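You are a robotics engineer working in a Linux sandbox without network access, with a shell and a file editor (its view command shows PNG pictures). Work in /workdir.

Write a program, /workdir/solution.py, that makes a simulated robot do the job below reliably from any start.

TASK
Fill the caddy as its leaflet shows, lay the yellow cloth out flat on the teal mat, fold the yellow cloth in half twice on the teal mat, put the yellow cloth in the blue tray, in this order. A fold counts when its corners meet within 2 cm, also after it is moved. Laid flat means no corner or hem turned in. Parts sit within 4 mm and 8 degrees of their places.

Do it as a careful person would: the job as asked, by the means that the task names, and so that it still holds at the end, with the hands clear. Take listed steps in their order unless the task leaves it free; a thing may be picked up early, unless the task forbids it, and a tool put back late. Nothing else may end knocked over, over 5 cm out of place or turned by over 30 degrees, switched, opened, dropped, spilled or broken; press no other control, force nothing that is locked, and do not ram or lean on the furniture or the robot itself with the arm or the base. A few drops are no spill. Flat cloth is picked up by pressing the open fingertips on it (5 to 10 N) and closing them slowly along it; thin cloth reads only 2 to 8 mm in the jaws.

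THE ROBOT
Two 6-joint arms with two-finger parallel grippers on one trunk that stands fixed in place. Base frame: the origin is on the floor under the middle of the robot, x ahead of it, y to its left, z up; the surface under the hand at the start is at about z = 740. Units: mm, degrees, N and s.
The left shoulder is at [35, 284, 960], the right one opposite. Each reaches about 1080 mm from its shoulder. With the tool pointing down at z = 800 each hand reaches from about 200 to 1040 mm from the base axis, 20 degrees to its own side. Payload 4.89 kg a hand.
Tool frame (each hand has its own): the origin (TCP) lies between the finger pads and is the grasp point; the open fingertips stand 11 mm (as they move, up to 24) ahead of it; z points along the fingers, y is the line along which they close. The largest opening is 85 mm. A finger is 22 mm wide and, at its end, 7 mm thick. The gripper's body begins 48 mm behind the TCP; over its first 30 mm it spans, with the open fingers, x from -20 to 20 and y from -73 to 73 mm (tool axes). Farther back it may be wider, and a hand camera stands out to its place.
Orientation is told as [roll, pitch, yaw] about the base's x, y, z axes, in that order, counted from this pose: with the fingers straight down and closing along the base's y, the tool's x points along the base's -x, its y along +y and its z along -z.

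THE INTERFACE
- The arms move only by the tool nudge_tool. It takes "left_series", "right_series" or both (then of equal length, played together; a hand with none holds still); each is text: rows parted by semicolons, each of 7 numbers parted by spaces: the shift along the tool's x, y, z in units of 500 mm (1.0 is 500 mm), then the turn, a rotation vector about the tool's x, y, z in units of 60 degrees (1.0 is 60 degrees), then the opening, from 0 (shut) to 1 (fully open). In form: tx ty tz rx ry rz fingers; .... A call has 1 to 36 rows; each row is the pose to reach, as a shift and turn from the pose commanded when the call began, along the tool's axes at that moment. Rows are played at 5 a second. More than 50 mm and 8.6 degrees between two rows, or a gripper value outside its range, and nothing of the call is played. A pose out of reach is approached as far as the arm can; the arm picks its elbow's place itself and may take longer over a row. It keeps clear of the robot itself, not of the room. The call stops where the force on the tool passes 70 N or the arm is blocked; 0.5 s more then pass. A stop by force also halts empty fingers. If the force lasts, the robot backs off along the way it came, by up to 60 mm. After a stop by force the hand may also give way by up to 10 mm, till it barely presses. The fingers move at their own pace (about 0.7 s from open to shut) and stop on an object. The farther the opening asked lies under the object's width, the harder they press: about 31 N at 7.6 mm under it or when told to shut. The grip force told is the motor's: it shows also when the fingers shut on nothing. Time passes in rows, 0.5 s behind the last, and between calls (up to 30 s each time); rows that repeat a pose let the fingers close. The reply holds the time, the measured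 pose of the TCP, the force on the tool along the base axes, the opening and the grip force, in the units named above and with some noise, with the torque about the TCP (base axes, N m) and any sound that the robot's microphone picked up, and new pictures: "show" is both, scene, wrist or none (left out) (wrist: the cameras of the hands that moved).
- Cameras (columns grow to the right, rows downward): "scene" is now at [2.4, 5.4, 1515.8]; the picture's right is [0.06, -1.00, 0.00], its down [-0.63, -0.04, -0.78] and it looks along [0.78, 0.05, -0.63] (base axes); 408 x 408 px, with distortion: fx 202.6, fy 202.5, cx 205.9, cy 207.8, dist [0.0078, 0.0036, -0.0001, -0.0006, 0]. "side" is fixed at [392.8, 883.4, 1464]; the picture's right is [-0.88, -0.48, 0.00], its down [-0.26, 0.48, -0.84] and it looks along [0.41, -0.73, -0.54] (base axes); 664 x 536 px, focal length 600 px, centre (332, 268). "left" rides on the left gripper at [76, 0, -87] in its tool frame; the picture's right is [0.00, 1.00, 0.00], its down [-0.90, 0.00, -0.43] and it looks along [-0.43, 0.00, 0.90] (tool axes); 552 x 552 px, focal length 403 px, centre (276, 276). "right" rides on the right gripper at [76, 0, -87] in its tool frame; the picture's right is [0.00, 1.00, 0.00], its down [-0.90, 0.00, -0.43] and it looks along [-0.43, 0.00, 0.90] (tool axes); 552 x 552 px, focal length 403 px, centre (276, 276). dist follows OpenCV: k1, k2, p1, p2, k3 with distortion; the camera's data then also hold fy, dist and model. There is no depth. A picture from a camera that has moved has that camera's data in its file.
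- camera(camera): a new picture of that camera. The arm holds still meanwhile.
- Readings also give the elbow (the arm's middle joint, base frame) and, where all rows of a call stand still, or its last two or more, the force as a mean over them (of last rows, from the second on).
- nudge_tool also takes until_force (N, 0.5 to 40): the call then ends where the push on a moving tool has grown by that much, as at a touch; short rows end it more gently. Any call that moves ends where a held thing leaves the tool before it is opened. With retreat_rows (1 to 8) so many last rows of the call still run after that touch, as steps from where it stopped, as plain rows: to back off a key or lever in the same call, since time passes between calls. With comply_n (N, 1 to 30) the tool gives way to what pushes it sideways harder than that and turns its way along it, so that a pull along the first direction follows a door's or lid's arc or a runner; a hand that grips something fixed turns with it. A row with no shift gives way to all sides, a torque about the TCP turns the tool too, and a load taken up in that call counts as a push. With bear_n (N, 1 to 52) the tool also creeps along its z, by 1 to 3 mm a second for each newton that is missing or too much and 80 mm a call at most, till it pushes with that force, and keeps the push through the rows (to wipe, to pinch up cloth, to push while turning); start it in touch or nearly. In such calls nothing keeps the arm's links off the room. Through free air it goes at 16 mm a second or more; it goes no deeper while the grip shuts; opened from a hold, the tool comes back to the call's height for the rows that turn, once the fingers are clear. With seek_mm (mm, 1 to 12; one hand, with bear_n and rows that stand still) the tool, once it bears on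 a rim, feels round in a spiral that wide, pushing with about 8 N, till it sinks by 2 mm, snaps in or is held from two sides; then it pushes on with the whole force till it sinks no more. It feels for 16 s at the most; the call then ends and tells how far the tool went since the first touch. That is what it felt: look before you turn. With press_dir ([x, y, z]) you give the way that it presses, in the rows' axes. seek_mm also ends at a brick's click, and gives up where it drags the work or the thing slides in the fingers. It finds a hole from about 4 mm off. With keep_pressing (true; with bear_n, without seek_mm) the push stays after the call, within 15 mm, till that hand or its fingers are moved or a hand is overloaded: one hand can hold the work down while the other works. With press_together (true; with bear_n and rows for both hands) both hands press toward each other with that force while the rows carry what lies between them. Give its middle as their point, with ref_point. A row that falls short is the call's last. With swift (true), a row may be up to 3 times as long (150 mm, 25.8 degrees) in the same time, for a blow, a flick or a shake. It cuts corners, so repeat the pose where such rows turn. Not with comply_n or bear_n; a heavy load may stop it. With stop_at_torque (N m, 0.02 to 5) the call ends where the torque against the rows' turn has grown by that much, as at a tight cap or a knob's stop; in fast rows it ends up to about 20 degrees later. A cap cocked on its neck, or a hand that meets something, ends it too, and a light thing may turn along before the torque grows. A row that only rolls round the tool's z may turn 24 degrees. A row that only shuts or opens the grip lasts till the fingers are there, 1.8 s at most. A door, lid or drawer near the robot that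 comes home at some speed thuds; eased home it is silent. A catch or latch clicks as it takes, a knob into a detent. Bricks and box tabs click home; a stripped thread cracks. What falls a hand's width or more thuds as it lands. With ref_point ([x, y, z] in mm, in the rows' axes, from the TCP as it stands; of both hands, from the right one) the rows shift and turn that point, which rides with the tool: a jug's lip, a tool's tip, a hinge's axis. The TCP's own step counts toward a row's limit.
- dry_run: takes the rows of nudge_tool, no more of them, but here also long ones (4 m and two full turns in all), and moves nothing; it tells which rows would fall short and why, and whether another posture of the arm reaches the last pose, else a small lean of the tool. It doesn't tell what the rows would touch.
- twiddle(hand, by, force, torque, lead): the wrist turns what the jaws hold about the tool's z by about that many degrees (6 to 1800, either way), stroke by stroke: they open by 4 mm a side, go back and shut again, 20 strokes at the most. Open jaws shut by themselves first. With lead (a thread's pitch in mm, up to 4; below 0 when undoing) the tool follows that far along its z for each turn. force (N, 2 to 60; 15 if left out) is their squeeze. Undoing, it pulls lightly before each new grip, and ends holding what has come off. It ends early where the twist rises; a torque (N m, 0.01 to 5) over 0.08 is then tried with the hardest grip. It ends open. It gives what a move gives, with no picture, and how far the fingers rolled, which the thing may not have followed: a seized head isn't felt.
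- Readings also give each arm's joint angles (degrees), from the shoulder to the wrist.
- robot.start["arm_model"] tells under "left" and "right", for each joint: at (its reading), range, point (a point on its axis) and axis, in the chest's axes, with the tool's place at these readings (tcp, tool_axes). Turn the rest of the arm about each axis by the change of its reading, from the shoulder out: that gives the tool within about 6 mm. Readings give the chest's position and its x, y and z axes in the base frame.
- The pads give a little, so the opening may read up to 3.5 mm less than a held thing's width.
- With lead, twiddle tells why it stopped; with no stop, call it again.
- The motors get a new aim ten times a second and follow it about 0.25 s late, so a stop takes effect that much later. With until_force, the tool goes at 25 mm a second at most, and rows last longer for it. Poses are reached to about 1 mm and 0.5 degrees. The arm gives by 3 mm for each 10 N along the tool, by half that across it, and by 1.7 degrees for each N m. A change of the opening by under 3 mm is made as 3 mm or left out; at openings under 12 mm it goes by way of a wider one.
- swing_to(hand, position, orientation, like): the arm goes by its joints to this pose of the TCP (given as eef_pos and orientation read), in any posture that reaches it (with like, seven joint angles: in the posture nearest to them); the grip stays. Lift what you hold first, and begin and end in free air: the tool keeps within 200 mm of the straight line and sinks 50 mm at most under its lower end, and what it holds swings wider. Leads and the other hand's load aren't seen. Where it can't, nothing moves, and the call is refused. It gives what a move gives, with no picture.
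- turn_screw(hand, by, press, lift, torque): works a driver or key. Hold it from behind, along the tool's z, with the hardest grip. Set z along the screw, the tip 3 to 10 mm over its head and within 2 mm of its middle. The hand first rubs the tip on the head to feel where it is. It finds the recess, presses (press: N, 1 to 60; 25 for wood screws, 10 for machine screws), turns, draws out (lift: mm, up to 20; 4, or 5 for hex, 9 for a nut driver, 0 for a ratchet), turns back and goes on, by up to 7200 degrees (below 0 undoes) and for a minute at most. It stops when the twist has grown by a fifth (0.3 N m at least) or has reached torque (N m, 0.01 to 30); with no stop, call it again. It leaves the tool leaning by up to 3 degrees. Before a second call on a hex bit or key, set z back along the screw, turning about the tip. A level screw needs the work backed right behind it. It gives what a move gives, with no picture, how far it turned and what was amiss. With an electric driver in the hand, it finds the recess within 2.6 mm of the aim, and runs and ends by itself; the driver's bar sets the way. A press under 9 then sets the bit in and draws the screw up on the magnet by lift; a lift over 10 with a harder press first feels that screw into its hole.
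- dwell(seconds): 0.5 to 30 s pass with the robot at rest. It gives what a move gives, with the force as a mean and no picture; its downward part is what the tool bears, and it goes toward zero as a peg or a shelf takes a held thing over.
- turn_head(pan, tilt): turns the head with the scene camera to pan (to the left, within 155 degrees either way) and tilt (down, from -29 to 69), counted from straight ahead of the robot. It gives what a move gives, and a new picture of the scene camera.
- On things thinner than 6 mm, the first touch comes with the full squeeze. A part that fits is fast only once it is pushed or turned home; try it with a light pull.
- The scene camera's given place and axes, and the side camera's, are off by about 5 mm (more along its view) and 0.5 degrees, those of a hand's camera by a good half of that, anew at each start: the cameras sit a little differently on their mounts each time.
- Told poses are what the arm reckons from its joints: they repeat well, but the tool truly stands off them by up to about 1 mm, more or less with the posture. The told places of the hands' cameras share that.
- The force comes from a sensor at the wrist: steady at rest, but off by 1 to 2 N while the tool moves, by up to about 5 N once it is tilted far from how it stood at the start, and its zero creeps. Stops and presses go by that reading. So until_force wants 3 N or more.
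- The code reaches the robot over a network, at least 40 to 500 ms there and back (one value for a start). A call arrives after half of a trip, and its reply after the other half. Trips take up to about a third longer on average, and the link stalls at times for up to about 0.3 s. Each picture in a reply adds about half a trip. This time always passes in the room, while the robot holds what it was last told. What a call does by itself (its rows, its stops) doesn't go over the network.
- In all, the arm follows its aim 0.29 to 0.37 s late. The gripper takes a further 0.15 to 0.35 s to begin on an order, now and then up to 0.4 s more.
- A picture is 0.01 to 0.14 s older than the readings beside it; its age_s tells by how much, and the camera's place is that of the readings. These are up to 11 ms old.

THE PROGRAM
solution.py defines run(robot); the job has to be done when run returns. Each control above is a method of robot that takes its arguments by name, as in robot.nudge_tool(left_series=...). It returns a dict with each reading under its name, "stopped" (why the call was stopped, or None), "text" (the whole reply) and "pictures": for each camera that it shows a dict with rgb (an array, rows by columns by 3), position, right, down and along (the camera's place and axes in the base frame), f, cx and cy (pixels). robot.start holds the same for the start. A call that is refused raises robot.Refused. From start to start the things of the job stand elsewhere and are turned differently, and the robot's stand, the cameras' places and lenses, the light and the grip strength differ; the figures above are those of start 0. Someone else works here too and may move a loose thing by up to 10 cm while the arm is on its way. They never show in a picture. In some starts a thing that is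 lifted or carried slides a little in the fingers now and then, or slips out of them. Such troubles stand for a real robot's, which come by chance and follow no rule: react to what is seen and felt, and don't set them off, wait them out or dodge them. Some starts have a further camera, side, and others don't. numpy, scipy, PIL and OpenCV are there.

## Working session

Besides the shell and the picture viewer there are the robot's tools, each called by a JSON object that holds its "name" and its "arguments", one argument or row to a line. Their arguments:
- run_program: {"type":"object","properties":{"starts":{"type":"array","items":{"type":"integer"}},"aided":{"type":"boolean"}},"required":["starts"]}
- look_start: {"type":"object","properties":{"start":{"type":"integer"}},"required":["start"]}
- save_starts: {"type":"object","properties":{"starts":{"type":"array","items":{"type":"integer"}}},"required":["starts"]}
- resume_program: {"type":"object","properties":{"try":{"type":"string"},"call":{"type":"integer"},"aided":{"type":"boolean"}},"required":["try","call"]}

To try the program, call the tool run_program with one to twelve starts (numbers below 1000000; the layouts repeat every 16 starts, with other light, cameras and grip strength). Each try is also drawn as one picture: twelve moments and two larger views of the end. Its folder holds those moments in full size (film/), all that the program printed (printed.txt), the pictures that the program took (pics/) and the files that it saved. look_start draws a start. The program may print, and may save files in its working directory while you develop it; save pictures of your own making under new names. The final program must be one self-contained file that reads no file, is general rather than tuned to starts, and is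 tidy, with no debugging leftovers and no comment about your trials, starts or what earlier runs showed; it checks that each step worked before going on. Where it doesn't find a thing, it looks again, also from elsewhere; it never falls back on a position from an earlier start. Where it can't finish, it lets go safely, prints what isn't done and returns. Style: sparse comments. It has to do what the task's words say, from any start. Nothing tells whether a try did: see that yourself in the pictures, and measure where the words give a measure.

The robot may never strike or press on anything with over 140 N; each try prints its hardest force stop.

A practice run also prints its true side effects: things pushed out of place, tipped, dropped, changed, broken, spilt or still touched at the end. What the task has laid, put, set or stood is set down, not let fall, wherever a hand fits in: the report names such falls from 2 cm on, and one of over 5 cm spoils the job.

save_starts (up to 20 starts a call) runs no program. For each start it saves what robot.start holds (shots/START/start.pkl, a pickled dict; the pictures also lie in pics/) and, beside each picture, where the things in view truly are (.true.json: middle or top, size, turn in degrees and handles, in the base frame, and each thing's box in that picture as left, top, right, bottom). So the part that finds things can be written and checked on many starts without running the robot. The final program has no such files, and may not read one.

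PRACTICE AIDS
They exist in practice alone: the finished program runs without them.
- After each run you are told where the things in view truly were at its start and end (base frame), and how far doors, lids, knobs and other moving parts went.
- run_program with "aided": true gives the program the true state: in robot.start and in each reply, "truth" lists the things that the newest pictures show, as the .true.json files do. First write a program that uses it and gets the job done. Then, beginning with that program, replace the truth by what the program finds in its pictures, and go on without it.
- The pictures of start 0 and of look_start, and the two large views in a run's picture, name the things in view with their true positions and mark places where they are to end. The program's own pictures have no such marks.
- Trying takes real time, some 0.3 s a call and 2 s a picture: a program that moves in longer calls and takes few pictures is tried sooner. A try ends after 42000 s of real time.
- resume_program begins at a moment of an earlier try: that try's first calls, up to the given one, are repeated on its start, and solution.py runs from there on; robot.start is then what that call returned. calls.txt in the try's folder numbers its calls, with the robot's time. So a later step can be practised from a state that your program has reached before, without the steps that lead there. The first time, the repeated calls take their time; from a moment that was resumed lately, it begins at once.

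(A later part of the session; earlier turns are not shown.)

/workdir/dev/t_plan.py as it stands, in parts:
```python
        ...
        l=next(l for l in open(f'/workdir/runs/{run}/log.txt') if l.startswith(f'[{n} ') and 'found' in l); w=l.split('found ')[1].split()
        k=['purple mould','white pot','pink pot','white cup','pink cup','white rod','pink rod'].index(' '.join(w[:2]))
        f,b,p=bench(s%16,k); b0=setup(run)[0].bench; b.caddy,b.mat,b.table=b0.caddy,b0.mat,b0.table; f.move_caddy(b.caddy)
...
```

```bash
cd /workdir; ls; ls dev dev/old src; wc -l src/*.py; for n in 0 2; do echo == $n; grep -E "bring|gripped|carried|down|LOST|DROPPED|truth|stopped" runs/077_start$n/log.txt | sed -E 's/ [0-9]+s [0-9]+r\]/]/; s/purple mould //; s/\.0\b//g' | cut -c1-120 | head -90; done
```

```text
__pycache__
dev
log.txt
out
pics
runs
shots
solution.py
src
start0
dev:
__pycache__
build.sh
cl.py
clean.py
f_all.py
f_common.py
f_data.py
f_drop.py
f_fill.py
f_lay.py
f_mould.py
f_prim.py
f_relay.py
f_res.py
f_slip.py
f_spin.py
f_tray.py
f_tray2.py
f_twice.py
f_x.py
f_y.py
f_z.py
fstat.py
hovers.py
lg.sh
meas.py
meas2.py
meas3.py
mock.py
odd.py
old
osheet.py
reach.py
round.py
sh.py
short.py
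show.py
sl.py
sstat.py
stack.py
stages.py
sub.py
t_cup.py
t_det.py
t_far.py
t_held.py
t_held2.py
t_held3.py
t_held4.py
t_held5.py
t_lie.py
t_lie2.py
t_lie3.py
t_lie4.py
t_low.py
t_m12.py
t_m41.py
t_mould.py
t_mould2.py
t_mould3.py
t_neg.py
t_plan.py
t_plan2.py
t_ref.py
t_rodroom.py
t_round.py
t_route.py
t_slab.py
t_slab2.py
t_slab3.py
t_x.py
tab.py
util.py
v.py

dev/old:
clean_073.py
clean_075.py
f_outline.py
g_pinch.py
h_cloth.py
sol_041.py
sol_042.py
sol_047.py
sol_054.py
src_049
src_052
src_054
src_055
src_060
src_064
src_067
src_073
src_075

src:
a_base.py
b_view.py
c_rig.py
d_bench.py
e_caddy.py
f_outline.py
g_fingers.py
h_cloth.py
i_run.py
   150 src/a_base.py
   452 src/b_view.py
   131 src/c_rig.py
   222 src/d_bench.py
   568 src/e_caddy.py
   113 src/f_outline.py
   205 src/g_fingers.py
   454 src/h_cloth.py
    19 src/i_run.py
  2314 total
== 0
[27] bring left False (44.22, 5, 9, 17, 30, 133, 0, 8) 292 360 [824.3 -18 758.1 112.1 0 -180 ] | 
[31] gripped 44.5 19.3 None | 
[34] carried 44.5 19 | 
[36] down [-0.3 -0.1 0.2] [-0.6 2.6 -0.2] | 
[53] truth [713, 10, 750], 180, -180) off [-0.1 1.2 0.1] tilt 180 180 | 
[53] bring left False (44.22, 5, 9, 17, -30, 133, 0, 8) 180 0 [712.9 11.2 758.1 179.6 0 -180 ] | 
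[58] gripped 44.5 19.4 None | 
[62] carried 44.5 19.2 | 
[64] down [-0.1 0.3 -0.2] [0.2 1.6 -0.3] | 
[81] truth [712, 9, 750], 0, -179) off [0.2 0.9 0.1] tilt 0 -179 | 
[81] bring left True (46, 5, 11.5, 17, 0, 0, 0, 19) 361 305 [712.2 9.9 742.1 181.5 0 0 ] | 
[85] gripped 45.9 16.9 None | 
[88] DROPPED part | 
[88] LOST [834.1 105.2 805 161 -0 0.2] | 
[105] truth [831, 107, 767], 66, 160) off [-0.2 -1.1 -1.3] tilt 63 160 | 
[105] bring left False (46, 5, 11.5, 17, 0, 0, -25, 26) 340 270 [833.2 112.6 762 159.6 58.7 -21.5] | 
[109] gripped 42.5 4.8 None | 
[110] LOST [833.6 114.9 800.8 159.4 58 -21.1] | 
[127] truth [831, 106, 767], 65, 160) off [-0.2 -0.3 -1.4] tilt 63 160 | 
[127] bring left False (46, 5, 11.5, 17, 0, 0, -25, 26) 340 270 [833.3 112.4 761.9 159.7 58.8 -21.4] | 
[131] gripped 42.5 4.1 None | 
[132] LOST [833.1 114.8 801.2 159.6 58.1 -21.2] | 
[149] truth [831, 106, 767], 67, 160) off [-0.5 -0.3 -1.2] tilt 64 160 | 
[149] bring left False (46, 5, 11.5, 17, 0, 0, -25, 26) 340 270 [833 112.5 762.3 159.5 60.5 -22.1] | 
[153] gripped 42.8 4.7 None | 
[154] LOST [833.2 114.3 801.7 159.4 60 -21.8] | 
[171] truth [831, 105, 767], 67, 160) off [-0.2 -0.1 -1.3] tilt 64 160 | 
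[171] bring left False (46, 5, 11.5, 17, 0, 0, -25, 26) 340 270 [833.3 111.7 762.2 159.6 60.1 -22.1] | 
[175] gripped 42.5 5.6 None | 
[176] LOST [833.8 113.7 801.4 159.5 59.5 -21.7] | 
[193] truth [831, 105, 767], 65, 160) off [-0.3 1 -1.3] tilt 63 160 | 
[193] bring left False (46, 5, 11.5, 17, 0, 0, -25, 26) 340 270 [833.2 112.7 762.1 159.7 59.3 -21.4] | 
[197] gripped 42.2 4.7 None | 
[198] LOST [834.1 114.8 799.9 159.6 58.7 -21 ] | 
[215] truth [831, 105, 767], 66, 160) off [-0.2 -0.2 -1.1] tilt 63 160 | 
[215] bring left False (46, 5, 11.5, 17, 0, 0, -25, 26) 340 270 [833.2 111.5 762.3 159.7 59.5 -21.7] | 
[219] gripped 42.5 4.6 None | 
[220] LOST [833.6 113.6 801.1 159.5 58.8 -21.5] | 
[237] truth [831, 104, 767], 67, 160) off [-0.5 0.2 -1.2] tilt 64 160 | 
[237] bring left False (46, 5, 11.5, 17, 0, 0, -25, 26) 340 270 [833 111 762.3 159.8 60.2 -21.8] | 
[241] gripped 42.5 5.4 None | 
[242] LOST [833 113 801.4 159.6 59.6 -21.6] | 
[259] truth [831, 104, 767], 66, 160) off [-0.2 -0.1 -1.6] tilt 63 160 | 
[259] bring left False (46, 5, 11.5, 17, 0, 0, -25, 26) 340 270 [833.3 110.6 761.7 159.7 58.8 -21.5] | 
[263] gripped 42.5 4.4 None | 
[264] LOST [833.8 113.2 799.7 159.5 58.1 -21.3] | 
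[281] truth [831, 104, 767], 66, 160) off [-0.3 0 -1.2] tilt 63 160 | 
[281] bring left False (46, 5, 11.5, 17, 0, 0, -25, 26) 340 270 [833.1 110.7 762.1 159.8 58.8 -21.7] | 
[285] gripped 43.2 5.1 None | 
[286] LOST [833.1 112.5 801.5 159.7 58.1 -21.4] | 
[303] truth [831, 104, 767], 66, 160) off [-0.2 -0.3 -1.4] tilt 63 160 | 
[303] bring left False (46, 5, 11.5, 17, 0, 0, -25, 26) 340 270 [833.3 110.4 762 159.9 59.3 -21.5] | 
[307] gripped 42.8 4.8 None | 
[308] LOST [834.8 112.5 801.5 159.8 58.6 -21.3] | 
[325] truth [831, 104, 767], 66, 160) off [-0.3 -0 -1.3] tilt 63 160 | 
[325] bring left False (46, 5, 11.5, 17, 0, 0, -25, 26) 340 270 [833.1 110.7 762 159.7 59.1 -21.3] | 
[329] gripped 42.8 3.8 None | 
[330] LOST [832.9 113.4 800 159.5 58.6 -21 ] | 
[347] truth [831, 103, 767], 66, 160) off [-0.4 -0.2 -1.1] tilt 64 160 | 
[347] bring left False (46, 5, 11.5, 17, 0, 0, -25, 26) 340 270 [833.1 109.5 762.3 159.9 59.9 -21.7] | 
[351] gripped 42.5 4.2 None | 
[352] LOST [833.4 111.7 801.4 160.1 59.4 -21.7] | 
[369] truth [831, 103, 767], 67, 160) off [-0.3 -0 -1.2] tilt 65 160 | 
[369] bring left False (46, 5, 11.5, 17, 0, 0, -25, 26) 340 270 [833.2 109.8 762.4 159.6 60.8 -22.2] | 
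[373] gripped 43.2 4.1 None | 
[374] LOST [833.4 111.7 802 159.5 60.4 -21.9] | 
[391] truth [831, 102, 767], 67, 160) off [-0.3 -0.1 -1.3] tilt 64 160 | 
[391] bring left False (46, 5, 11.5, 17, 0, 0, -25, 26) 340 270 [833.2 108.6 762.3 159.6 60.4 -22.1] | 
[395] gripped 43.2 4.8 None | 
[396] LOST [833.2 110.9 802.7 159.4 59.9 -21.9] | 
[413] truth [831, 102, 767], 67, 160) off [-0.5 -0.2 -1.2] tilt 64 160 | 
[413] bring left False (46, 5, 11.5, 17, 0, 0, -25, 26) 340 270 [833 108.6 762.4 159.6 60.5 -22.2] | 
[417] gripped 43.2 4.3 None | 
[418] LOST [833.4 110.6 801.9 159.4 60 -22.1] | 
[435] truth [831, 101, 767], 67, 160) off [-0.4 0.1 -1.1] tilt 64 160 | 
[435] bring left False (46, 5, 11.5, 17, 0, 0, -25, 26) 340 270 [833.1 107.9 762.4 159.6 60.3 -22.2] | 
[439] gripped 42.5 5.1 None | 
[440] LOST [833.4 110.4 800.3 159.4 59.8 -22 ] | 
[457] truth [831, 101, 767], 66, 160) off [-0.4 -0.1 -1.4] tilt 63 159 | 
[457] bring left False (46, 5, 11.5, 17, 0, 0, -25, 26) 339 270 [833.1 107.6 761.9 159.4 59.2 -21.8] | 
[461] gripped 42.5 5 None | 
[462] LOST [832.9 109.6 800 159.2 58.5 -21.5] | 
[479] truth [831, 101, 767], 66, 159) off [-0.6 0 -1.5] tilt 64 159 | 
[479] bring left False (46, 5, 11.5, 17, 0, 0, -25, 26) 339 270 [833 107.7 762 158.9 59.3 -22.6] | 
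[483] gripped 42.8 5.4 None | 
[484] LOST [832.7 109.9 800.9 158.9 58.8 -22.3] | 
[501] truth [831, 100, 767], 67, 159) off [-0.3 -0.2 -1.5] tilt 64 159 | 
[501] bring left False (46, 5, 11.5, 17, 0, 0, -25, 26) 339 270 [833.3 106.6 762.1 158.9 60.2 -23 ] | 
[505] gripped 42.5 5.3 None | 
[506] LOST [833.3 108.8 800.5 158.8 59.6 -22.7] | 
== 2
[27] bring right False (44.22, 5, 9, 17, -30, 133, 0, 8) -161 0 [880.9 79.5 758.9 -161.4 0 -180 ] | 
[33] gripped 44.5 17.3 None | 
[37] carried 44.5 17.3 | 
[39] down [-0.6 0.3 0.7] [2 -2.1 -1.3] | 
[57] truth [709, 31, 750], 180, 0) off [0.1 2 0.9] tilt 180 -180 | 
[57] bring left False (44.22, 5, 9, 17, -30, 133, 0, 8) -180 0 [709.1 33 758.9 -179.7 0 -180 ] | 
[62] gripped 44.5 19.5 None | 
[64] stopped stopped in row 35 (left hand): the held thing left the tool; the commanded pose is now the measured one | 
[64] LOST [709.8 56.1 841.3 -40.6 60.1 70.6] | 
[81] truth [665, 105, 750], 0, -50) off [-0 0.5 0.9] tilt 0 -50 | 
[81] bring left True (46, 5, 11.5, 17, 0, 0, 0, 19) -50 292 [665 105.5 742.9 -50.3 0 0 ] | 
[85] gripped 45.9 17.1 None | 
[88] DROPPED part | 
[88] LOST [827.1 -29.3 805.3 -62.4 0.3 -0.3] | 
[105] truth [665, 105, 750], 0, -50) off [115.4 -169.6 0.9] tilt 180 67 | 
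[105] bring left False (44.22, 5, 9, 17, 30, 133, 0, 8) 247 360 [780.4 -64.6 758.9 66.7 0 -180 ] | 
[109] gripped 44.5 17.8 None | 
[113] carried 44.5 17.9 | 
[115] down [-0.6 0.1 0.3] [3.4 -5 -7.1] | 
[132] truth [708, 71, 750], 0, 1) off [0.1 0.3 0.9] tilt 0 0 | 
[132] bring left True (46, 5, 11.5, 17, 0, 0, 0, 19) 0 292 [708.1 71.3 742.9 0.3 0 0 ] | 
[136] gripped 45.9 16.8 None | 
[139] DROPPED part | 
[139] LOST [731.4 237 827.5 2.1 0 -0.1] | 
[156] truth [741, 236, 784], 69, 5) off [-0.3 -0.5 -0.8] tilt 67 29 | 
[156] bring left False (46, 5, 11.5, 17, 0, 0, -25, 26) 169 410 [738.7 228.4 780.1 29 -65 17.9] | 
[160] gripped 40.9 1.1 None | 
[161] LOST [738.4 227.6 804.5 29.1 -64.8 17.9] | 
[179] truth [725, 237, 765], 62, 16) off [-0.8 0.8 -0.5] tilt 59 16 | 
[179] bring pink cup right False (55, 16, 52, 7, 0, 25, 0, 19) 90 30 [728.4 201.7 742.9 0 0 0 ] | 
[185] gripped 42.3 9.9 None | 
[188] carried 42.3 9.7 | 
[190] down [0.1 0.1 1.3] [0.8 -2.4 1.1] | 
[208] truth [731, 216, 749], 2, 16) off [-0.4 0.3 -0.1] tilt 0 16 | 
[208] bring left True (46, 5, 11.5, 17, 0, 0, 0, 10) 16 292 [730.6 216.3 740.9 15.9 0 0 ] | 
[212] gripped 45.9 17.7 None | 
[215] DROPPED part | 
[215] LOST [874.5 200 805.6 24.7 0.1 0.2] | 
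[232] truth [862, 184, 750], 0, 4) off [0.2 0 0.9] tilt 0 4 | 
[232] bring left True (46, 5, 11.5, 17, 0, 0, 0, 19) 4 292 [862.2 184 742.9 4.1 0 0 ] | 
[235] stopped stopped in row 6 (left hand): the force on the tool changed by as much as was asked; the commanded pose no
[251] truth [862, 184, 750], 0, 4) off [-0.3 -0.1 0.9] tilt 0 4 | 
[251] bring left True (46, 5, 11.5, 17, 0, 0, 0, 19) 4 292 [861.7 183.9 742.9 4.1 0 0 ] | 
[254] stopped stopped in row 6 (left hand): the force on the tool changed by as much as was asked; the commanded pose no
[270] truth [862, 184, 750], 0, 4) off [-0.6 0.1 0.9] tilt 0 4 | 
[270] bring left True (46, 5, 11.5, 17, 0, 0, 0, 19) 4 292 [861.4 184.1 742.9 4.1 0 0 ] | 
[273] stopped stopped in row 6 (left hand): the force on the tool changed by as much as was asked; the commanded pose no
[289] truth [862, 184, 750], 0, 4) off [-0.4 -0.2 0.9] tilt 0 4 | 
[289] bring left True (46, 5, 11.5, 17, 0, 0, 0, 19) 4 292 [861.6 183.8 742.9 4.3 0 0 ] | 
[292] stopped stopped in row 6 (left hand): the force on the tool changed by as much as was asked; the commanded pose no
[308] truth [862, 184, 750], 0, 4) off [-0.6 -0 0.9] tilt 0 4 | 
[308] bring left True (46, 5, 11.5, 17, 0, 0, 0, 19) 4 292 [861.4 184 742.9 4 0 0 ] | 
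[311] stopped stopped in row 6 (left hand): the force on the tool changed by as much as was asked; the commanded pose no
[327] truth [862, 184, 750], 0, 4) off [-0.3 -0 0.9] tilt 0 4 | 
[327] bring left True (46, 5, 11.5, 17, 0, 0, 0, 19) 4 292 [861.7 184 742.9 4.2 0 0 ] | 
[330] stopped stopped in row 6 (left hand): the force on the tool changed by as much as was asked; the commanded pose no
[346] truth [862, 184, 750], 0, 4) off [-0.4 -0.3 0.9] tilt 0 4 | 
[346] bring left True (46, 5, 11.5, 17, 0, 0, 0, 19) 4 292 [861.6 183.7 742.9 4 0 0 ] | 
[349] stopped stopped in row 6 (left hand): the force on the tool changed by as much as was asked; the commanded pose no
[365] truth [862, 184, 750], 0, 4) off [-0.6 -0.1 0.9] tilt 0 4 | 
[365] bring left True (46, 5, 11.5, 17, 0, 0, 0, 19) 4 292 [861.4 183.9 742.9 4.1 0 0 ] | 
[368] stopped stopped in row 6 (left hand): the force on the tool changed by as much as was asked; the commanded pose no
[384] truth [862, 184, 750], 0, 4) off [0.1 -0.1 0.9] tilt 0 4 | 
[384] bring left True (46, 5, 11.5, 17, 0, 0, 0, 19) 4 292 [862.1 183.9 742.9 4.2 0 0 ] | 
[387] stopped stopped in row 6 (left hand): the force on the tool changed by as much as was asked; the commanded pose no
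[403] truth [862, 184, 750], 0, 4) off [0.2 0.1 0.9] tilt 0 4 | 
[403] bring left True (46, 5, 11.5, 17, 0, 0, 0, 19) 4 292 [862.2 184.1 742.9 4.2 0 0 ] | 
[406] stopped stopped in row 6 (left hand): the force on the tool changed by as much as was asked; the commanded pose no
[422] truth [862, 184, 750], 0, 4) off [-0.2 0.1 0.9] tilt 0 4 | 
[422] bring left True (46, 5, 11.5, 17, 0, 0, 0, 19) 4 292 [861.8 184.1 742.9 4.3 0 0 ] | 
[425] stopped stopped in row 6 (left hand): the force on the tool changed by as much as was asked; the commanded pose no
[441] truth [862, 184, 750], 0, 4) off [-0.1 0.1 0.9] tilt 0 4 | 
[441] bring left True (46, 5, 11.5, 17, 0, 0, 0, 19) 4 292 [861.9 184.1 742.9 4.3 0 0 ] | 
[444] stopped stopped in row 6 (left hand): the force on the tool changed by as much as was asked; the commanded pose no
[460] truth [862, 184, 750], 0, 4) off [-0.7 -0.4 0.9] tilt 0 4 | 
[460] bring left True (46, 5, 11.5, 17, 0, 0, 0, 19) 4 292 [861.3 183.6 742.9 4.1 0 0 ] | 
[463] stopped stopped in row 7 (left hand): the force on the tool changed by as much as was asked; the commanded pose no
[479] truth [862, 184, 750], 0, 4) off [-0.1 0.1 0.9] tilt 0 4 | 
[479] bring left True (46, 5, 11.5, 17, 0, 0, 0, 19) 4 292 [861.9 184.1 742.9 4.2 0 0 ] | 
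[482] stopped stopped in row 6 (left hand): the force on the tool changed by as much as was asked; the commanded pose no
[498] truth [862, 184, 750], 0, 4) off [-0.7 -0.2 0.9] tilt 0 4 | 
[498] bring left True (46, 5, 11.5, 17, 0, 0, 0, 19) 4 292 [861.3 183.8 742.9 4.1 0 0 ] | 
[501] stopped stopped in row 6 (left hand): the force on the tool changed by as much as was asked; the commanded pose no
[517] truth [862, 184, 750], 0, 4) off [-0 -0.1 0.9] tilt 0 4 | 
[517] bring left True (46, 5, 11.5, 17, 0, 0, 0, 19) 4 292 [862 183.9 742.9 4.3 0 0 ] | 
[520] stopped stopped in row 7 (left hand): the force on the tool changed by as much as was asked; the commanded pose no
[536] truth [862, 184, 750], 0, 4) off [-0.1 0.1 0.9] tilt 0 4 | 
```

```bash
cd /workdir; cat src/e_caddy.py
```

```text
# ---------------------------------------------------------------- filling the caddy

class Clasp(NamedTuple):
    """How a part is held."""
    width: float
    squeeze: float
    height: float  # of the held point on the part
    ahead: float  # how far ahead of the TCP that point lies
    along: float = 0.0  # how far it lies from the mould's middle
    lean: float = 0.0  # the tool's lean and bank are counted from the part's own upright
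    bank: float = 0.0
    play: float = 19.0

    @property
    def opening(self):
        return self.width + self.play


class Part:
    """A part of the set: how it looks, how it is held and where it belongs in the caddy."""

    # the usual clasp, height, radius
    SIZES = {"mould": (Clasp(46.0, 5.0, 11.5, 17.0), 16.0, 25.0), "pot": (Clasp(41.5, 5.0, 32.0, 7.0), 41.0, 21.0),
             "cup": (Clasp(55.0, 16.0, 52.0, 7.0), 62.0, 28.0), "rod": (Clasp(9.0, 7.0, 92.0, 10.0), 110.0, 5.0)}
    LEANS = (0, 9, -9, 17, -17, 25, -25, 33, -33, 43, 39, 47, -43, -39, -47)

    def __init__(self, kind, colour):
        self.kind, self.colour, self.name = kind, colour, f"{colour} {kind}"
        self.clasp, self.height, self.radius = self.SIZES[kind]
        self.lift = 58 if kind == "rod" else 26
        self.likeness = {"white cup": 0.55, "pink cup": 0.72}.get(self.name, 0.7)
        self.where, self.seated, self.stray = None, False, False
        if kind == "mould":
            self.shape, self.seat, self.rim = MOULD, at(MOULD_SEAT, CADDY_FLOOR), 6.0
            self.foot, self.solid = oblong(102, 47, 0, 24), Slab()
            self.base = self.foot
        else:
            x, y, _, _, top = RINGS[kind]
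            self.shape = None if kind == "rod" else {"pot": pot_shape, "cup": cup_shape}[kind](colour)
            self.seat, self.rim = np.array([SIDES[colour] * x, y, CADDY_FLOOR]), min(top - CADDY_FLOOR, 30)
            self.foot, self.solid = circle(self.radius, 0, 14), Round(kind, colour)
            self.base = circle(self.solid.foot, 0)

    def body(self):
        """Upright cylinders (x, y, top, radius) that cover the part where it is."""
        if self.kind == "mould":
            frame = np.abs(frame_of(self.where))
            radius = self.radius * norm(frame[:2, 1]) + 8 * frame[2, 1]
            middles = [(x * (53 - radius), 0, 8) for x in np.linspace(-1, 1, 7)]
            tops = placed(middles, self.where) + frame[2] @ (radius, 23.5, 8) * UP
        else:
            radius, slant = self.radius, norm(tilt_of(self.where)[:2, 2])
            heights = np.linspace(self.height - slant * radius / 2, slant * radius / 2, 1 + int(slant * self.height / 8))
            tops = placed(np.outer(heights, UP), self.where) + slant * radius * UP
        return np.c_[tops, np.full(len(tops), radius)]

    def way_round(self, view, where):
        return by_wells(view, where)[1] if self.kind == "mould" else where

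    def top_clasps(self, steep):
        """Ways to hold the part so that it can be stood upright. The steep ones take it up from its side, too."""
        return [self.clasp._replace(lean=lean, play=play) for play in ((19, 10) if self.stray else (19,))
                for lean in self.LEANS if abs(lean) < 35 or steep]

    def other_clasps(self):
        """Ways to hold it that only serve to lay it somewhere else: off its middle, round its waist, or by its ends."""
        usual = self.clasp._replace(play=10)
        ends = [usual._replace(width=self.height, squeeze=6, height=self.height / 2, bank=bank) for bank in (90, -90)]
        if self.kind == "mould":
            under = usual._replace(lean=180, height=9.0)
            sides = [usual._replace(lean=lean, ahead=usual.ahead + more) for more in (0, 3) for lean in self.LEANS[:9]]
            sides += [under._replace(lean=180 + lean) for lean in self.LEANS]
            # It narrows toward its ends.
            return ([clasp._replace(along=along, width=usual.width - (along / 26) ** 4, play=8) for clasp in sides
                     for along in range(-42, 43, 6) if abs(along) <= 30 or abs(wrap(clasp.lean, 180)) < 35]
                    + [clasp._replace(along=along, play=16) for along in (0, 30, -30) for clasp in ends]
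                    + [clasp._replace(bank=clasp.bank + more, play=26) for clasp in ends + [usual, under] for more in (25, -25)])
        shares = (0.5, 0.3, 0.7, 0.1, 0.9) + (0.02, 0.98) * (self.kind == "rod")
        widths = [2 * (self.solid.foot + share * (self.solid.top - self.solid.foot)) for share in shares]
        waists = [usual._replace(width=width, height=share * self.height, lean=way * (90 + lean))
                  for share, width in zip(shares, widths) for lean in self.LEANS for way in (1, -1)]
        return [clasp._replace(ahead=usual.ahead + more, play=play) for play in ((10, 6) if self.kind == "rod" else (10,))
                for more in (0, 9) for clasp in waists + ends * (self.kind != "rod")]

    def grasp(self, where, yaw, clasp):
        axes, tilt = axes_of(pose_of((0, 0, 0), yaw, clasp.lean, clasp.bank)), tilt_of(where)
        height = clasp.height - 11 * abs(axes[2, 0]) * np.sign(axes[2, 2]) * (self.kind == "mould")
        grasp = backed(pose_with(placed((clasp.along, 0, height), where), tilt @ axes), clasp.ahead)
        # The fingertips go no lower than the part does.
        underside = placed(self.base, where)[:, 2].min() + min(0.0, self.height * tilt[2, 2])
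        tips = grasp[2] + (np.vstack(gripper_blocks(clasp.width)[:2]) @ (tilt @ axes)[2]).min()
        return shifted(grasp, max(0.0, underside + 0.5 - tips) * UP)

    def rests(self, spots):
        """Lists of ways to lay the part on these spots, the best list first."""
        if self.kind == "mould":
            # Let go aslant on its end or its side, it falls flat. Failing that, it stays upside down for now.
            aslant = [(yaw, 67, 51.0) for yaw in (0, 180)] + [(yaw, 52, 23.5) for yaw in (90, 270)]
            return ([np.r_[spot[:3] + half * (X[:3] - turn(Y[:3], tilt)[:, 0]), yaw, 0, tilt]
                     for spot in spots for yaw, tilt, half in [(yaw, 0, 0.0) for yaw in (0, 90, 270)] + aslant],
                    [np.r_[spot[:3] + self.height * UP, yaw, 0, 180] for spot in spots for yaw in range(0, 360, 30)])
        foot, flare = self.solid.foot, self.solid.top - self.solid.foot
        return [[pointing(spot[:3] + at(-self.height / 2 * toward(way), foot), at(self.height * toward(way), flare))
                 for spot in spots] for way in (180, 135, 225)]


class Hold:
    """How a part sits in a hand."""

    def __init__(self, rig, hand, part, where, clasp):
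        self.rig, self.hand, self.part, self.clasp = rig, hand, part, clasp
        self.usual = clasp in part.top_clasps(True)
        self.take(where)
        self.foot[1] = -clasp.height * self.axes[1, 2]

    def take(self, where):
        pose = self.rig.pose(self.hand)
        self.foot = (where[:3] - pose[:3]) @ axes_of(pose)
        self.axes = axes_of(pose).T @ frame_of(where)

    def where(self):
        pose = self.rig.pose(self.hand)
        return framed(pose[:3] + axes_of(pose) @ self.foot, axes_of(pose) @ self.axes)

    def pose_for(self, goal, yaw):
        """The tool pose that has the part at the goal."""
        axes = tilt_of(goal) @ spin(goal[3] if self.part.kind == "mould" else yaw) @ self.axes.T
        return pose_with(goal[:3] - axes @ self.foot, axes)

    def reaches(self, goal, yaw):
        pose = self.pose_for(goal, yaw)
        return self.rig.arms[self.hand].reaches(pose, shifted(pose, (self.part.rim + 24) * UP), spare=4.5)

    def load(self):
        """Points of the part in tool axes, with room for it to slide down."""
        heights = (-10, min(self.part.height, 30)) if self.usual else np.linspace(0, self.part.height, 5)
        return np.vstack([self.part.foot + z * UP for z in heights]) @ self.axes.T + self.foot

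    def lost(self):
        return self.rig.reply[self.hand + "_gripper_force"] < 0.8

    def measure(self, view, touched=False):
        """Finds where the part has slid to in the fingers. After a touch it has stood on the rim or in the seat."""
        part, expected, yaw = self.part, self.where(), self.rig.pose(self.hand)[3]
        shape = held_shape(part.kind, self.rig.gap(self.hand))
        ahead, aside = (np.r_[toward(yaw + a), 0, 0, 0, 0] for a in (0, 90))
        swing = np.roll(aside, 4) - np.radians(self.clasp.height) * ahead
        sway = np.roll(ahead, 4) + np.radians(self.clasp.height) * aside
        twist = [YAW] * (part.kind == "mould")
        enough = 0.6 if twist else 0.85
        where = shape.fit([view], expected, [X, Y] + twist, (7, 4, 2))
        best = (shape.support(view, where)[0] * (norm(where[:2] - expected[:2]) < 2), where)
        free = [(0.1 if touched else 8) * Z, (5 if twist else 1) * ahead, 0.7 * aside,
                (2 if touched else 0.7) * swing, 2 * sway]
        starts = itertools.product((0, part.rim) if touched else (0, 6, 12, 18), (0, 4, -4, 9, -9), (0, 4, -4))
        for drop, a, b in sorted(starts, key=lambda s: min(s[0], 18) / 3 + abs(s[1]) + abs(s[2])):
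            if best[0] < enough:
                where = shape.fit([view], expected - drop * Z + a * swing + b * sway, free + twist, (12, 7, 4, 2), firm=2.0)
                best = max(best, (shape.support(view, where)[0] - 0.01 * (abs(a) + abs(b)), where), key=lambda pair: pair[0])
        note("hold", round(best[0], 2), np.r_[own_axes(best[1], expected), (best[1] - expected)[2:]])
        if best[0] > enough - 0.15:
            self.take(best[1])


class Filler:
    """Puts the parts into the caddy in the leaflet's order."""

    def __init__(self, bench):
        self.bench, self.rig = bench, bench.rig

    def run(self, views):
        bench = self.bench
        bench.park("right")
        for part in bench.parts:
            if part.kind != "rod":
                part.where = self.spot(part, views, bench.mat[:2], 300)
        self.find_block()
        for part in bench.parts:
            if part.where is None:
                self.find(part)
        for part in bench.parts:
            for _ in range(12):
                if part.where is None:
                    self.find(part)
                if not part.seated:
                    self.bring(part)
            if not part.seated:
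                raise Trouble(f"the {part.name} is not in its place")

    def seat_of(self, part):
        caddy = self.bench.caddy
        where = placed(part.seat, caddy)
        return stand(where, where[2], caddy[3])

    # -- seeing the parts

    def open_ground(self, part, ground):
        """Which of these points a loose part can be at."""
        free = (np.abs(own_axes(ground, self.bench.caddy)) > (120, 90)).any(-1)
        free |= np.linalg.norm(ground - part.where[:2], axis=-1) < 20 if part.where is not None else False
        return free & (np.abs(own_axes(ground, self.bench.mat)[..., 0]) < MAT_SIDE / 2 + 45)

    def spot(self, part, views, xy, span):
        """Where the pictures show this loose part, or None."""
        bench, allowed = self.bench, functools.partial(self.open_ground, part)
        for view in views:
            where = bench.spot(part.shape, view, xy, span, part.likeness, 0.55, allowed, bench.ground(xy))
            if where is not None:
                where = stand(where, bench.ground(where), where[3])
                return part.way_round(view, part.shape.fit([view], where, reaches=(5, 3, 2)))
        return None

    def spot_stray(self, part, xy):
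        """Where pictures from three sides show this part, in whatever attitude, or None."""
        bench, shape = self.bench, part.solid
        solids = [] if part.kind == "rod" else [c for c in bench.columns(part) if c[2] > bench.table + 25]

        def allowed(middles):
            inside = [(np.linalg.norm(middles[..., :2] - c[:2], axis=-1) < c[3]) & (middles[..., 2] < c[2]) for c in solids]
            ahead, above = own_axes(middles, bench.mat)[..., 0], middles[..., 2] - bench.table
            return (ahead > bench.edge) & (ahead < LEAFLET) & (above > shape.foot - 3) & ~np.any(inside, 0)

        for span, distance, rolls, least in ((190, 330, (0, 110, -110), 0.45), (50, 260, (-90, 20, 130), 0.55)):
            hand = bench.onlooker(xy)
            views = [bench.look(hand, xy, distance, roll) for roll in rolls]
            for view in views:
                # The leaflet has pictures of the parts.
                view.hide_beyond(*(bench.on_mat(LEAFLET - 3, y) for y in (0, 100)))
            pose, score = shape.locate(views, at(xy, bench.table), span, allowed)
            note("stray", part.name, span, xy, round(score, 2), pose[:3], (100 * pose[3:]).round())
            if score < least:
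                return None
            xy = pose[:2]
        return self.mould_at(pose, views) if part.kind == "mould" else self.round_at(pose, part)

    def round_at(self, pose, part):
        """Where a round part is that the pictures show at this pose."""
        bench, shape = self.bench, part.solid
        on_caddy = bench.ground(pose) > bench.table + MAT_HEIGHT
        axis = UP if abs(pose[5]) > (0.997 if on_caddy else 0.98) else pose[3:] * np.sign(pose[5])
        ends = pose[:3] + np.outer((-0.5, 0.5), np.sign(pose[5]) * part.height * axis)
        for end, radius in zip(ends, (shape.foot, shape.top)):
            resting = bench.ground(end) + radius * norm(axis[:2])
            end[2] = resting if abs(end[2] - resting) < 3 else end[2]
        if part.kind == "rod" and (abs(axis[2]) > 0.25 or part.where is None):
            ends = sorted(ends, key=lambda end: end[2])
        elif part.kind == "rod":
            # Its ends look alike; most likely its foot is the one that is nearer to where the foot was.
            ends = sorted(ends, key=lambda end: norm(end - part.where[:3]))
        return pointing(ends[0], ends[1] - ends[0])

    def mould_at(self, pose, views):
        """Where the mould is that the pictures show at this pose. Its wells tell which face is up."""
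        frame, ground = Rotation.from_rotvec(pose[3:], degrees=True).as_matrix(), self.bench.ground(pose)
        frame[:, 1:] *= np.sign(frame[2, 2])
        where = framed(pose[:3] - UP - 8 * frame[:, 2], frame)
        if frame[2, 2] > 0.7:
            where = MOULD.fit(views, where, np.eye(6), (5, 3, 2), firm=0.3)
        if where[2] < ground + 4 and norm(where[4:]) < 11:
            where = stand(where, ground, where[3])
        match, fitted = by_wells(max(views, key=lambda view: unit(view.place - where[:3]) @ frame[:, 2]), where)
        note("mould", where, round(match, 2))
        return fitted if match > 0.2 else framed(placed(16 * UP, where), frame_of(where) * (1, -1, -1))

    def spot_rods(self, view, xy, span):
        """Finds the block and which rod stands in which of its holes."""
        bench = self.bench
        block = bench.spot(BLOCK, view, xy, span, 0.7)
        if block is None:
            return None
        bench.block = block
< truncated lines 273-307 >
... 220:
                continue
            where = part.shape.fit([view], part.where, reaches=(7, 4, 2))
            stays, seen = part.shape.support(view, where)
            if stays > 0.85 and seen > 0.45:
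                part.where = part.way_round(view, where)
            else:
                where = self.spot(part, [view], part.where[:2], 115)
                if where is not None and (norm(where[:2] - part.where[:2]) < 12
                                          or part.shape.support(view, where)[0] > max(0.7, stays + 0.1)):
                    part.where = where

    # -- planning

    def holds(self, hand, part, where, clasp):
        """The yaws about its axis from which this hand can hold the part there, with a cost for each."""
        bench, arm, found = self.bench, self.rig.arms[hand], {}
        rise, gap = (part.lift + 14, clasp.opening) if where is part.where else (part.rim + 24, clasp.width + 12)
        lying = (part.kind == "mould" or 70 < norm(where[4:]) < 110) and not clasp.bank
        for yaw in (0, 180) + (10, 170, 190, 350) * (clasp.play < 8) if lying else range(0, 360, 10):
            pose = part.grasp(where, where[3] + yaw, clasp)
            # Leaning further would bring the wrist too near the table, unless it is before the table's edge.
            free = pose[2] > bench.table + 65 and own_axes(backed(pose, 230), bench.mat)[0] < bench.edge
            lean, bank = (72 if free else 51, 46) if part.kind == "mould" else (51, 28)
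            if norm(pose[4:]) < lean and abs(pose[5]) < bank and arm.reaches(pose, shifted(pose, rise * UP), backed(pose, 60)):
                room = bench.clearance([pose, backed(pose, 25), backed(pose, 55)], gap, part).min()
                if room > min(3, clasp.play / 4):
                    spare, roll = arm.solve(pose)
                    found[yaw] = abs(roll) / 60 + max(0, 16 - room) / 3 + max(0, 25 - spare) / 10 + norm(pose[4:]) / 16
                    if part.kind == "rod" and where is not part.where and not where[4:].any():
                        # From this side the rod's foot is seen against the bare plate.
                        found[yaw] += max(0, abs(wrap(yaw - 270)) - 30) / 15 + 8 * (clasp.lean < -35)
        return found

    def plan(self, hand, part, goals, clasps):
        """How this hand can take the part to one of the goals: the goal, the clasp and both yaws."""
        best = (np.inf, None)
        for k, clasp in enumerate(clasps):
            order = k / len(clasps) + abs(clasp.along) / 20 + 5 * (clasp.bank % 90 > 0)
            picks = self.holds(hand, part, part.where, clasp)
            for goal in goals if picks and order + min(picks.values()) < best[0] else ():
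                puts = self.holds(hand, part, goal, clasp)
                for a, b in itertools.product(picks, puts):
                    cost = order + picks[a] + puts[b]
                    if cost < best[0] and (a == b or part.kind != "mould"):
                        best = (cost, (goal, clasp, part.where[3] + a, goal[3] + b))
        return best[1]

    def moves(self, part):
        """What can be done for a part, best first: the part to move, the hand, the goals, the clasps, and if to its seat."""
        for hand in HANDS:
            yield part, hand, [self.seat_of(part)], part.top_clasps(part.stray and part.kind == "rod"), True
        crowd = [p for p in self.bench.loose() if p is not part and norm(p.where[:2] - part.where[:2]) < 130]
        for moved in [part] + sorted(crowd, key=lambda p: norm(p.where[:2] - part.where[:2])):
            spots = self.halfway(moved)
            for hand in HANDS[::-1] if moved.kind != "rod" else ():
                yield moved, hand, spots, moved.top_clasps(moved.stray and moved.kind != "mould"), False
            for goals, hand in itertools.product(moved.rests(spots[::2]), HANDS) if moved.stray else ():
                yield moved, hand, [goal for goal in goals if self.can_right(moved, goal)], moved.other_clasps(), False

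    def can_right(self, part, where):
        """A mould that is upside down needs room for a hand that leans in over one of its ends."""
        steep = part.clasp._replace(lean=133, height=9.0)
        return norm(where[4:]) < 135 or any(yaw in self.holds(hand, part, where, steep._replace(along=along))
                                            for hand in HANDS for yaw, along in ((0, -30), (180, 30)))

    def halfway(self, part):
        """Free spots on the mat, nearest to the left arm first, to set a part down at."""
        bench = self.bench
        columns = bench.columns(part)
        farthest = -90 if part.kind == "mould" and norm(part.where[4:]) > 135 else 130
        spots = [bench.on_mat(x, y, MAT_HEIGHT) for x in range(-130, farthest + 1, 20) for y in range(-130, 131, 20)]
        room = [min(45, (np.linalg.norm(columns[:, :2] - s[:2], axis=1) - columns[:, 3]).min() - part.foot[:, 0].max())
                for s in spots]
        base = self.rig.arms["left"].base[:2]
        order = sorted(range(len(spots)), key=lambda k: max(norm(spots[k][:2] - base), 820) - 4 * room[k])
        return [stand(spots[k], spots[k][2], yaw) for k in order[:6] for yaw in ((0, 90) if part.kind == "mould" else (0,))]

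    # -- handling

    def bring(self, part):
        """One try at taking the part to its seat or nearer to it, or else at moving a part that crowds it."""
        for moved, hand, goals, clasps, to_seat in self.moves(part):
            plan = self.plan(hand, moved, goals, clasps)
            if plan:
                break
        else:
            raise Trouble(f"the {part.name} is out of reach")
        goal, clasp, pick_yaw, put_yaw = plan
        note("bring", moved.name, hand, to_seat, tuple(clasp), round(pick_yaw), round(put_yaw), moved.where.round(1))
        self.bench.park(other(hand))
        pick_yaw = self.approach(hand, moved, pick_yaw, clasp)
        hold = None if pick_yaw is None else self.seize(hand, moved, pick_yaw, clasp)
        if hold is not None:
            self.put(hold, goal, put_yaw, to_seat)
        if moved is not part and part.stray:
            self.find(part)

    def approach(self, hand, part, yaw, clasp):
        """Brings the hand near the part and has a last look. Returns the yaw to take it from, or None to plan anew."""
        bench, rig = self.bench, self.rig
        was = part.where
        bench.travel(hand, backed(part.grasp(was, yaw, clasp), 60), clasp.opening if part.stray else WIDE, settle=2)
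        if part.stray:
            return yaw
        view = rig.view(hand)
        if part.kind == "rod":
            seen = self.spot_rods(view, bench.block[:2], 115) is not None and part.where is not None
        else:
            self.refresh(view, was[:2])
            seen = part.where is not was
        if not seen:
            part.where = was
            self.find(part)
            return None
        if part.kind == "mould":
            yaw += wrap(part.where[3] - was[3])
        note("seen", (part.where - was)[:4].round(1))
        stayed = norm(part.where[:2] - was[:2]) < 12 and abs(wrap(yaw - rig.pose(hand)[3])) < 15
        return yaw if stayed and bench.clearance([part.grasp(part.where, yaw, clasp)], clasp.opening, part)[0] > 1 else None

    def seize(self, hand, part, yaw, clasp):
        """Closes on the part and lifts it clear; returns the hold, or None if the fingers met something on the way."""
        bench, rig, grasp = self.bench, self.rig, part.grasp(part.where, yaw, clasp)
        rig.go(hand, backed(grasp, 45), gap=clasp.opening, settle=2)
        if rig.go(hand, grasp, step=5, settle=1, until_force=6) and norm(rig.pose(hand)[:3] - grasp[:3]) > 3:
            note("stopped", rig.reply["stopped"])
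            rig.go(hand, backed(grasp, 60))
            self.find(part)
            return None
        for _ in range(3):
            if not rig.grip({hand: clasp.width - clasp.squeeze}, rows=3):
                break
        note("gripped", rig.gap(hand), rig.reply[hand + "_gripper_force"], rig.reply["stopped"])
        where = part.where if part.kind == "mould" else np.r_[part.where[:3], yaw, part.where[4:]]
        hold = bench.holds[hand] = Hold(rig, hand, part, where, clasp)
        lifted = at_height(rig.pose(hand), max(grasp[2] + part.lift, bench.ground(grasp) + clasp.height + 20))
        for _ in range(8 if part.stray else 0):
            if bench.clearance([lifted], clasp.width, part, hold.load())[0] < 8:
                lifted = shifted(lifted, 10 * UP)
        rig.go(hand, rig.arms[hand].within(lifted, 4), step=10)
        note("lifted", rig.gap(hand), rig.reply[hand + "_gripper_force"], rig.reply["stopped"])
        return hold

    def let_go(self):
        """Sets a held part down on whatever is under it."""
        rig = self.rig
        while self.bench.holds:
            hand, hold = self.bench.holds.popitem()
            rig.go(hand, shifted(rig.pose(hand), (self.bench.table - hold.where()[2]) * UP), step=5, until_force=4)
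            rig.grip({hand: hold.clasp.opening}, rows=1)
            rig.go(hand, backed(rig.pose(hand), 70), step=15)

    def carry(self, hold, goal):
        """Takes the hand to the goal; tells whether the part is still in it."""
        for _ in range(4):
            if hold.lost() or not self.bench.travel(hold.hand, goal, step=24, settle=2):
                break
            note("stopped", self.rig.reply["stopped"])
        return not hold.lost()

    def put(self, hold, goal, yaw, to_seat):
        """Carries the held part to the goal and sets it down there, or on the mat if it will not go in."""
        bench, rig, hand, part = self.bench, self.rig, hold.hand, hold.part
        touches, sought = 0, False
        for attempt in range(10):
            if to_seat and attempt >= (9 if part.kind == "rod" else 5):
                goal, yaw, to_seat = self.replan(hold)
            elif hold.usual and not hold.reaches(goal, yaw):
                goal, yaw, to_seat = self.replan(hold, goal if to_seat else None)
            rim = part.rim if to_seat else 0.0
            aside = at(toward(yaw) * 12 * (to_seat and part.kind == "rod"), rim + 24)
            if not self.carry(hold, shifted(hold.pose_for(goal, yaw), aside)):
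                break
            view = rig.view(hand)
            note("carried", rig.gap(hand), rig.reply[hand + "_gripper_force"])
            if hold.usual and hold.clasp.lean > -35:
                hold.measure(view, touches > 0)
            if to_seat and not self.caddy_in(view, part, yaw) and not sought:
                note("CADDY MOVED")
                sought = True
                bench.find_caddy([hand])
                self.move_caddy(bench.caddy)
                goal, yaw, to_seat = self.replan(hold, self.seat_of(part))
                continue
            goal = self.seat_of(part) if to_seat else goal
            down = hold.pose_for(goal, yaw)
            left = self.lower(hold, down, rim)
            if hold.lost() or not to_seat or left < (rim - 10 if touches and part.kind == "rod" else min(6, rim / 2 + 1)):
                break
            hold.take(hold.where() - (left - rim) * Z)
            touches += 1
        del bench.holds[hand]
        lost = hold.lost()
        if lost: note("LOST", hold.where())
        part.where, part.stray = stand(hold.where(), bench.ground(hold.where())) if lost else goal, False
        rig.grip({hand: hold.clasp.width + 12}, rows=1)
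        rig.go(hand, *(rig.arms[hand].within(backed(rig.pose(hand), by), 4) for by in (30, 65)), step=15, settle=2)
        if to_seat and not lost:
            self.confirm(rig.view(hand), part)
        if lost or not hold.usual or to_seat and not part.seated:
            self.find(part)

    def replan(self, hold, seat=None):
        """Where the part can be set down as it is held: the goal, the yaw, and whether that is its seat."""
        part = hold.part
        for goal in [seat] * (seat is not None) + (self.halfway(part) if part.kind != "rod" else []):
            yaws = self.holds(hold.hand, part, goal, hold.clasp)
            yaws = {goal[3] + yaw: cost for yaw, cost in yaws.items()
                    if abs(wrap(hold.pose_for(goal, goal[3] + yaw)[3] - goal[3] - yaw)) < 90
                    and hold.reaches(goal, goal[3] + yaw)}
            if yaws:
                return goal, min(yaws, key=yaws.get), goal is seat
        raise Trouble(f"there is no place to set the {part.name} down")

    def lower(self, hold, down, rim):
        """Lowers the part till it bears; returns how far it stopped short."""
        rig, hand = self.rig, hold.hand
        rod = hold.part.kind == "rod"
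        rig.go(hand, shifted(down, (rim + 14) * UP), shifted(down, (rim + 6) * UP), step=10, settle=2)
        rig.go(hand, shifted(down, -14 * UP), step=3, until_force=7 if rod else 3)
        note("down", (rig.pose(hand) - down)[:3].round(1), rig.force(hand))
        if rod and rig.pose(hand)[2] - down[2] > rim - 5 and not hold.lost():
            rig.grip({hand: rig.gaps[hand]}, bear_n=7, seek_mm=3, press_dir=list(-UP @ axes_of(down)))
            note("seek", (rig.pose(hand) - down)[:3].round(1), rig.reply["stopped"])
        return rig.pose(hand)[2] - down[2]

    def confirm(self, view, part):
        """Checks that the part sits in its seat; if not, finds where it is."""
        self.move_caddy(CADDY.fit([view], self.bench.caddy, reaches=(4, 2), firm=1.0))
        seat = self.seat_of(part)
        if part.kind == "rod":
            share = view.shows("pink" if part.colour == "pink" else "pale", placed(np.outer(range(45, 100, 3), UP), seat))[0]
            part.seated, where = share > 0.8, seat
            note("confirm", round(share, 2))
        else:
            if part.kind == "mould":
                match, where = by_wells(view, seat)
                seen = match > 0.3
            else:
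                where = part.shape.fit([view], seat, reaches=(12, 7, 4, 2))
                seen = part.shape.support(view, where)[0] > 0.5
            part.seated = seen and norm(where[:2] - seat[:2]) < 3.2 and abs(wrap(where[3] - seat[3])) < 6
            note("confirm", seen, (where - seat)[:4])
        part.where = seat if part.seated else where

    def caddy_in(self, view, part, yaw):
        """Measures the caddy anew; tells whether the picture shows the part's seat where it should be."""
        caddy = CADDY.fit([view], self.bench.caddy, reaches=(9, 5, 3, 2))
        seat = placed(part.seat, caddy)
        shape, where = (CADDY, caddy) if part.kind == "mould" else (ring_shape(part.kind), stand(seat, seat[2], yaw))
        note("caddy", (caddy - self.bench.caddy)[:4].round(2), np.round(shape.support(view, where), 2))
        if shape.support(view, where)[0] < 0.55:
            return False
        self.move_caddy(caddy)
        return True

    def move_caddy(self, caddy):
        self.bench.caddy = caddy
        for part in self.bench.parts:
            if part.seated:
                part.where = self.seat_of(part)
```

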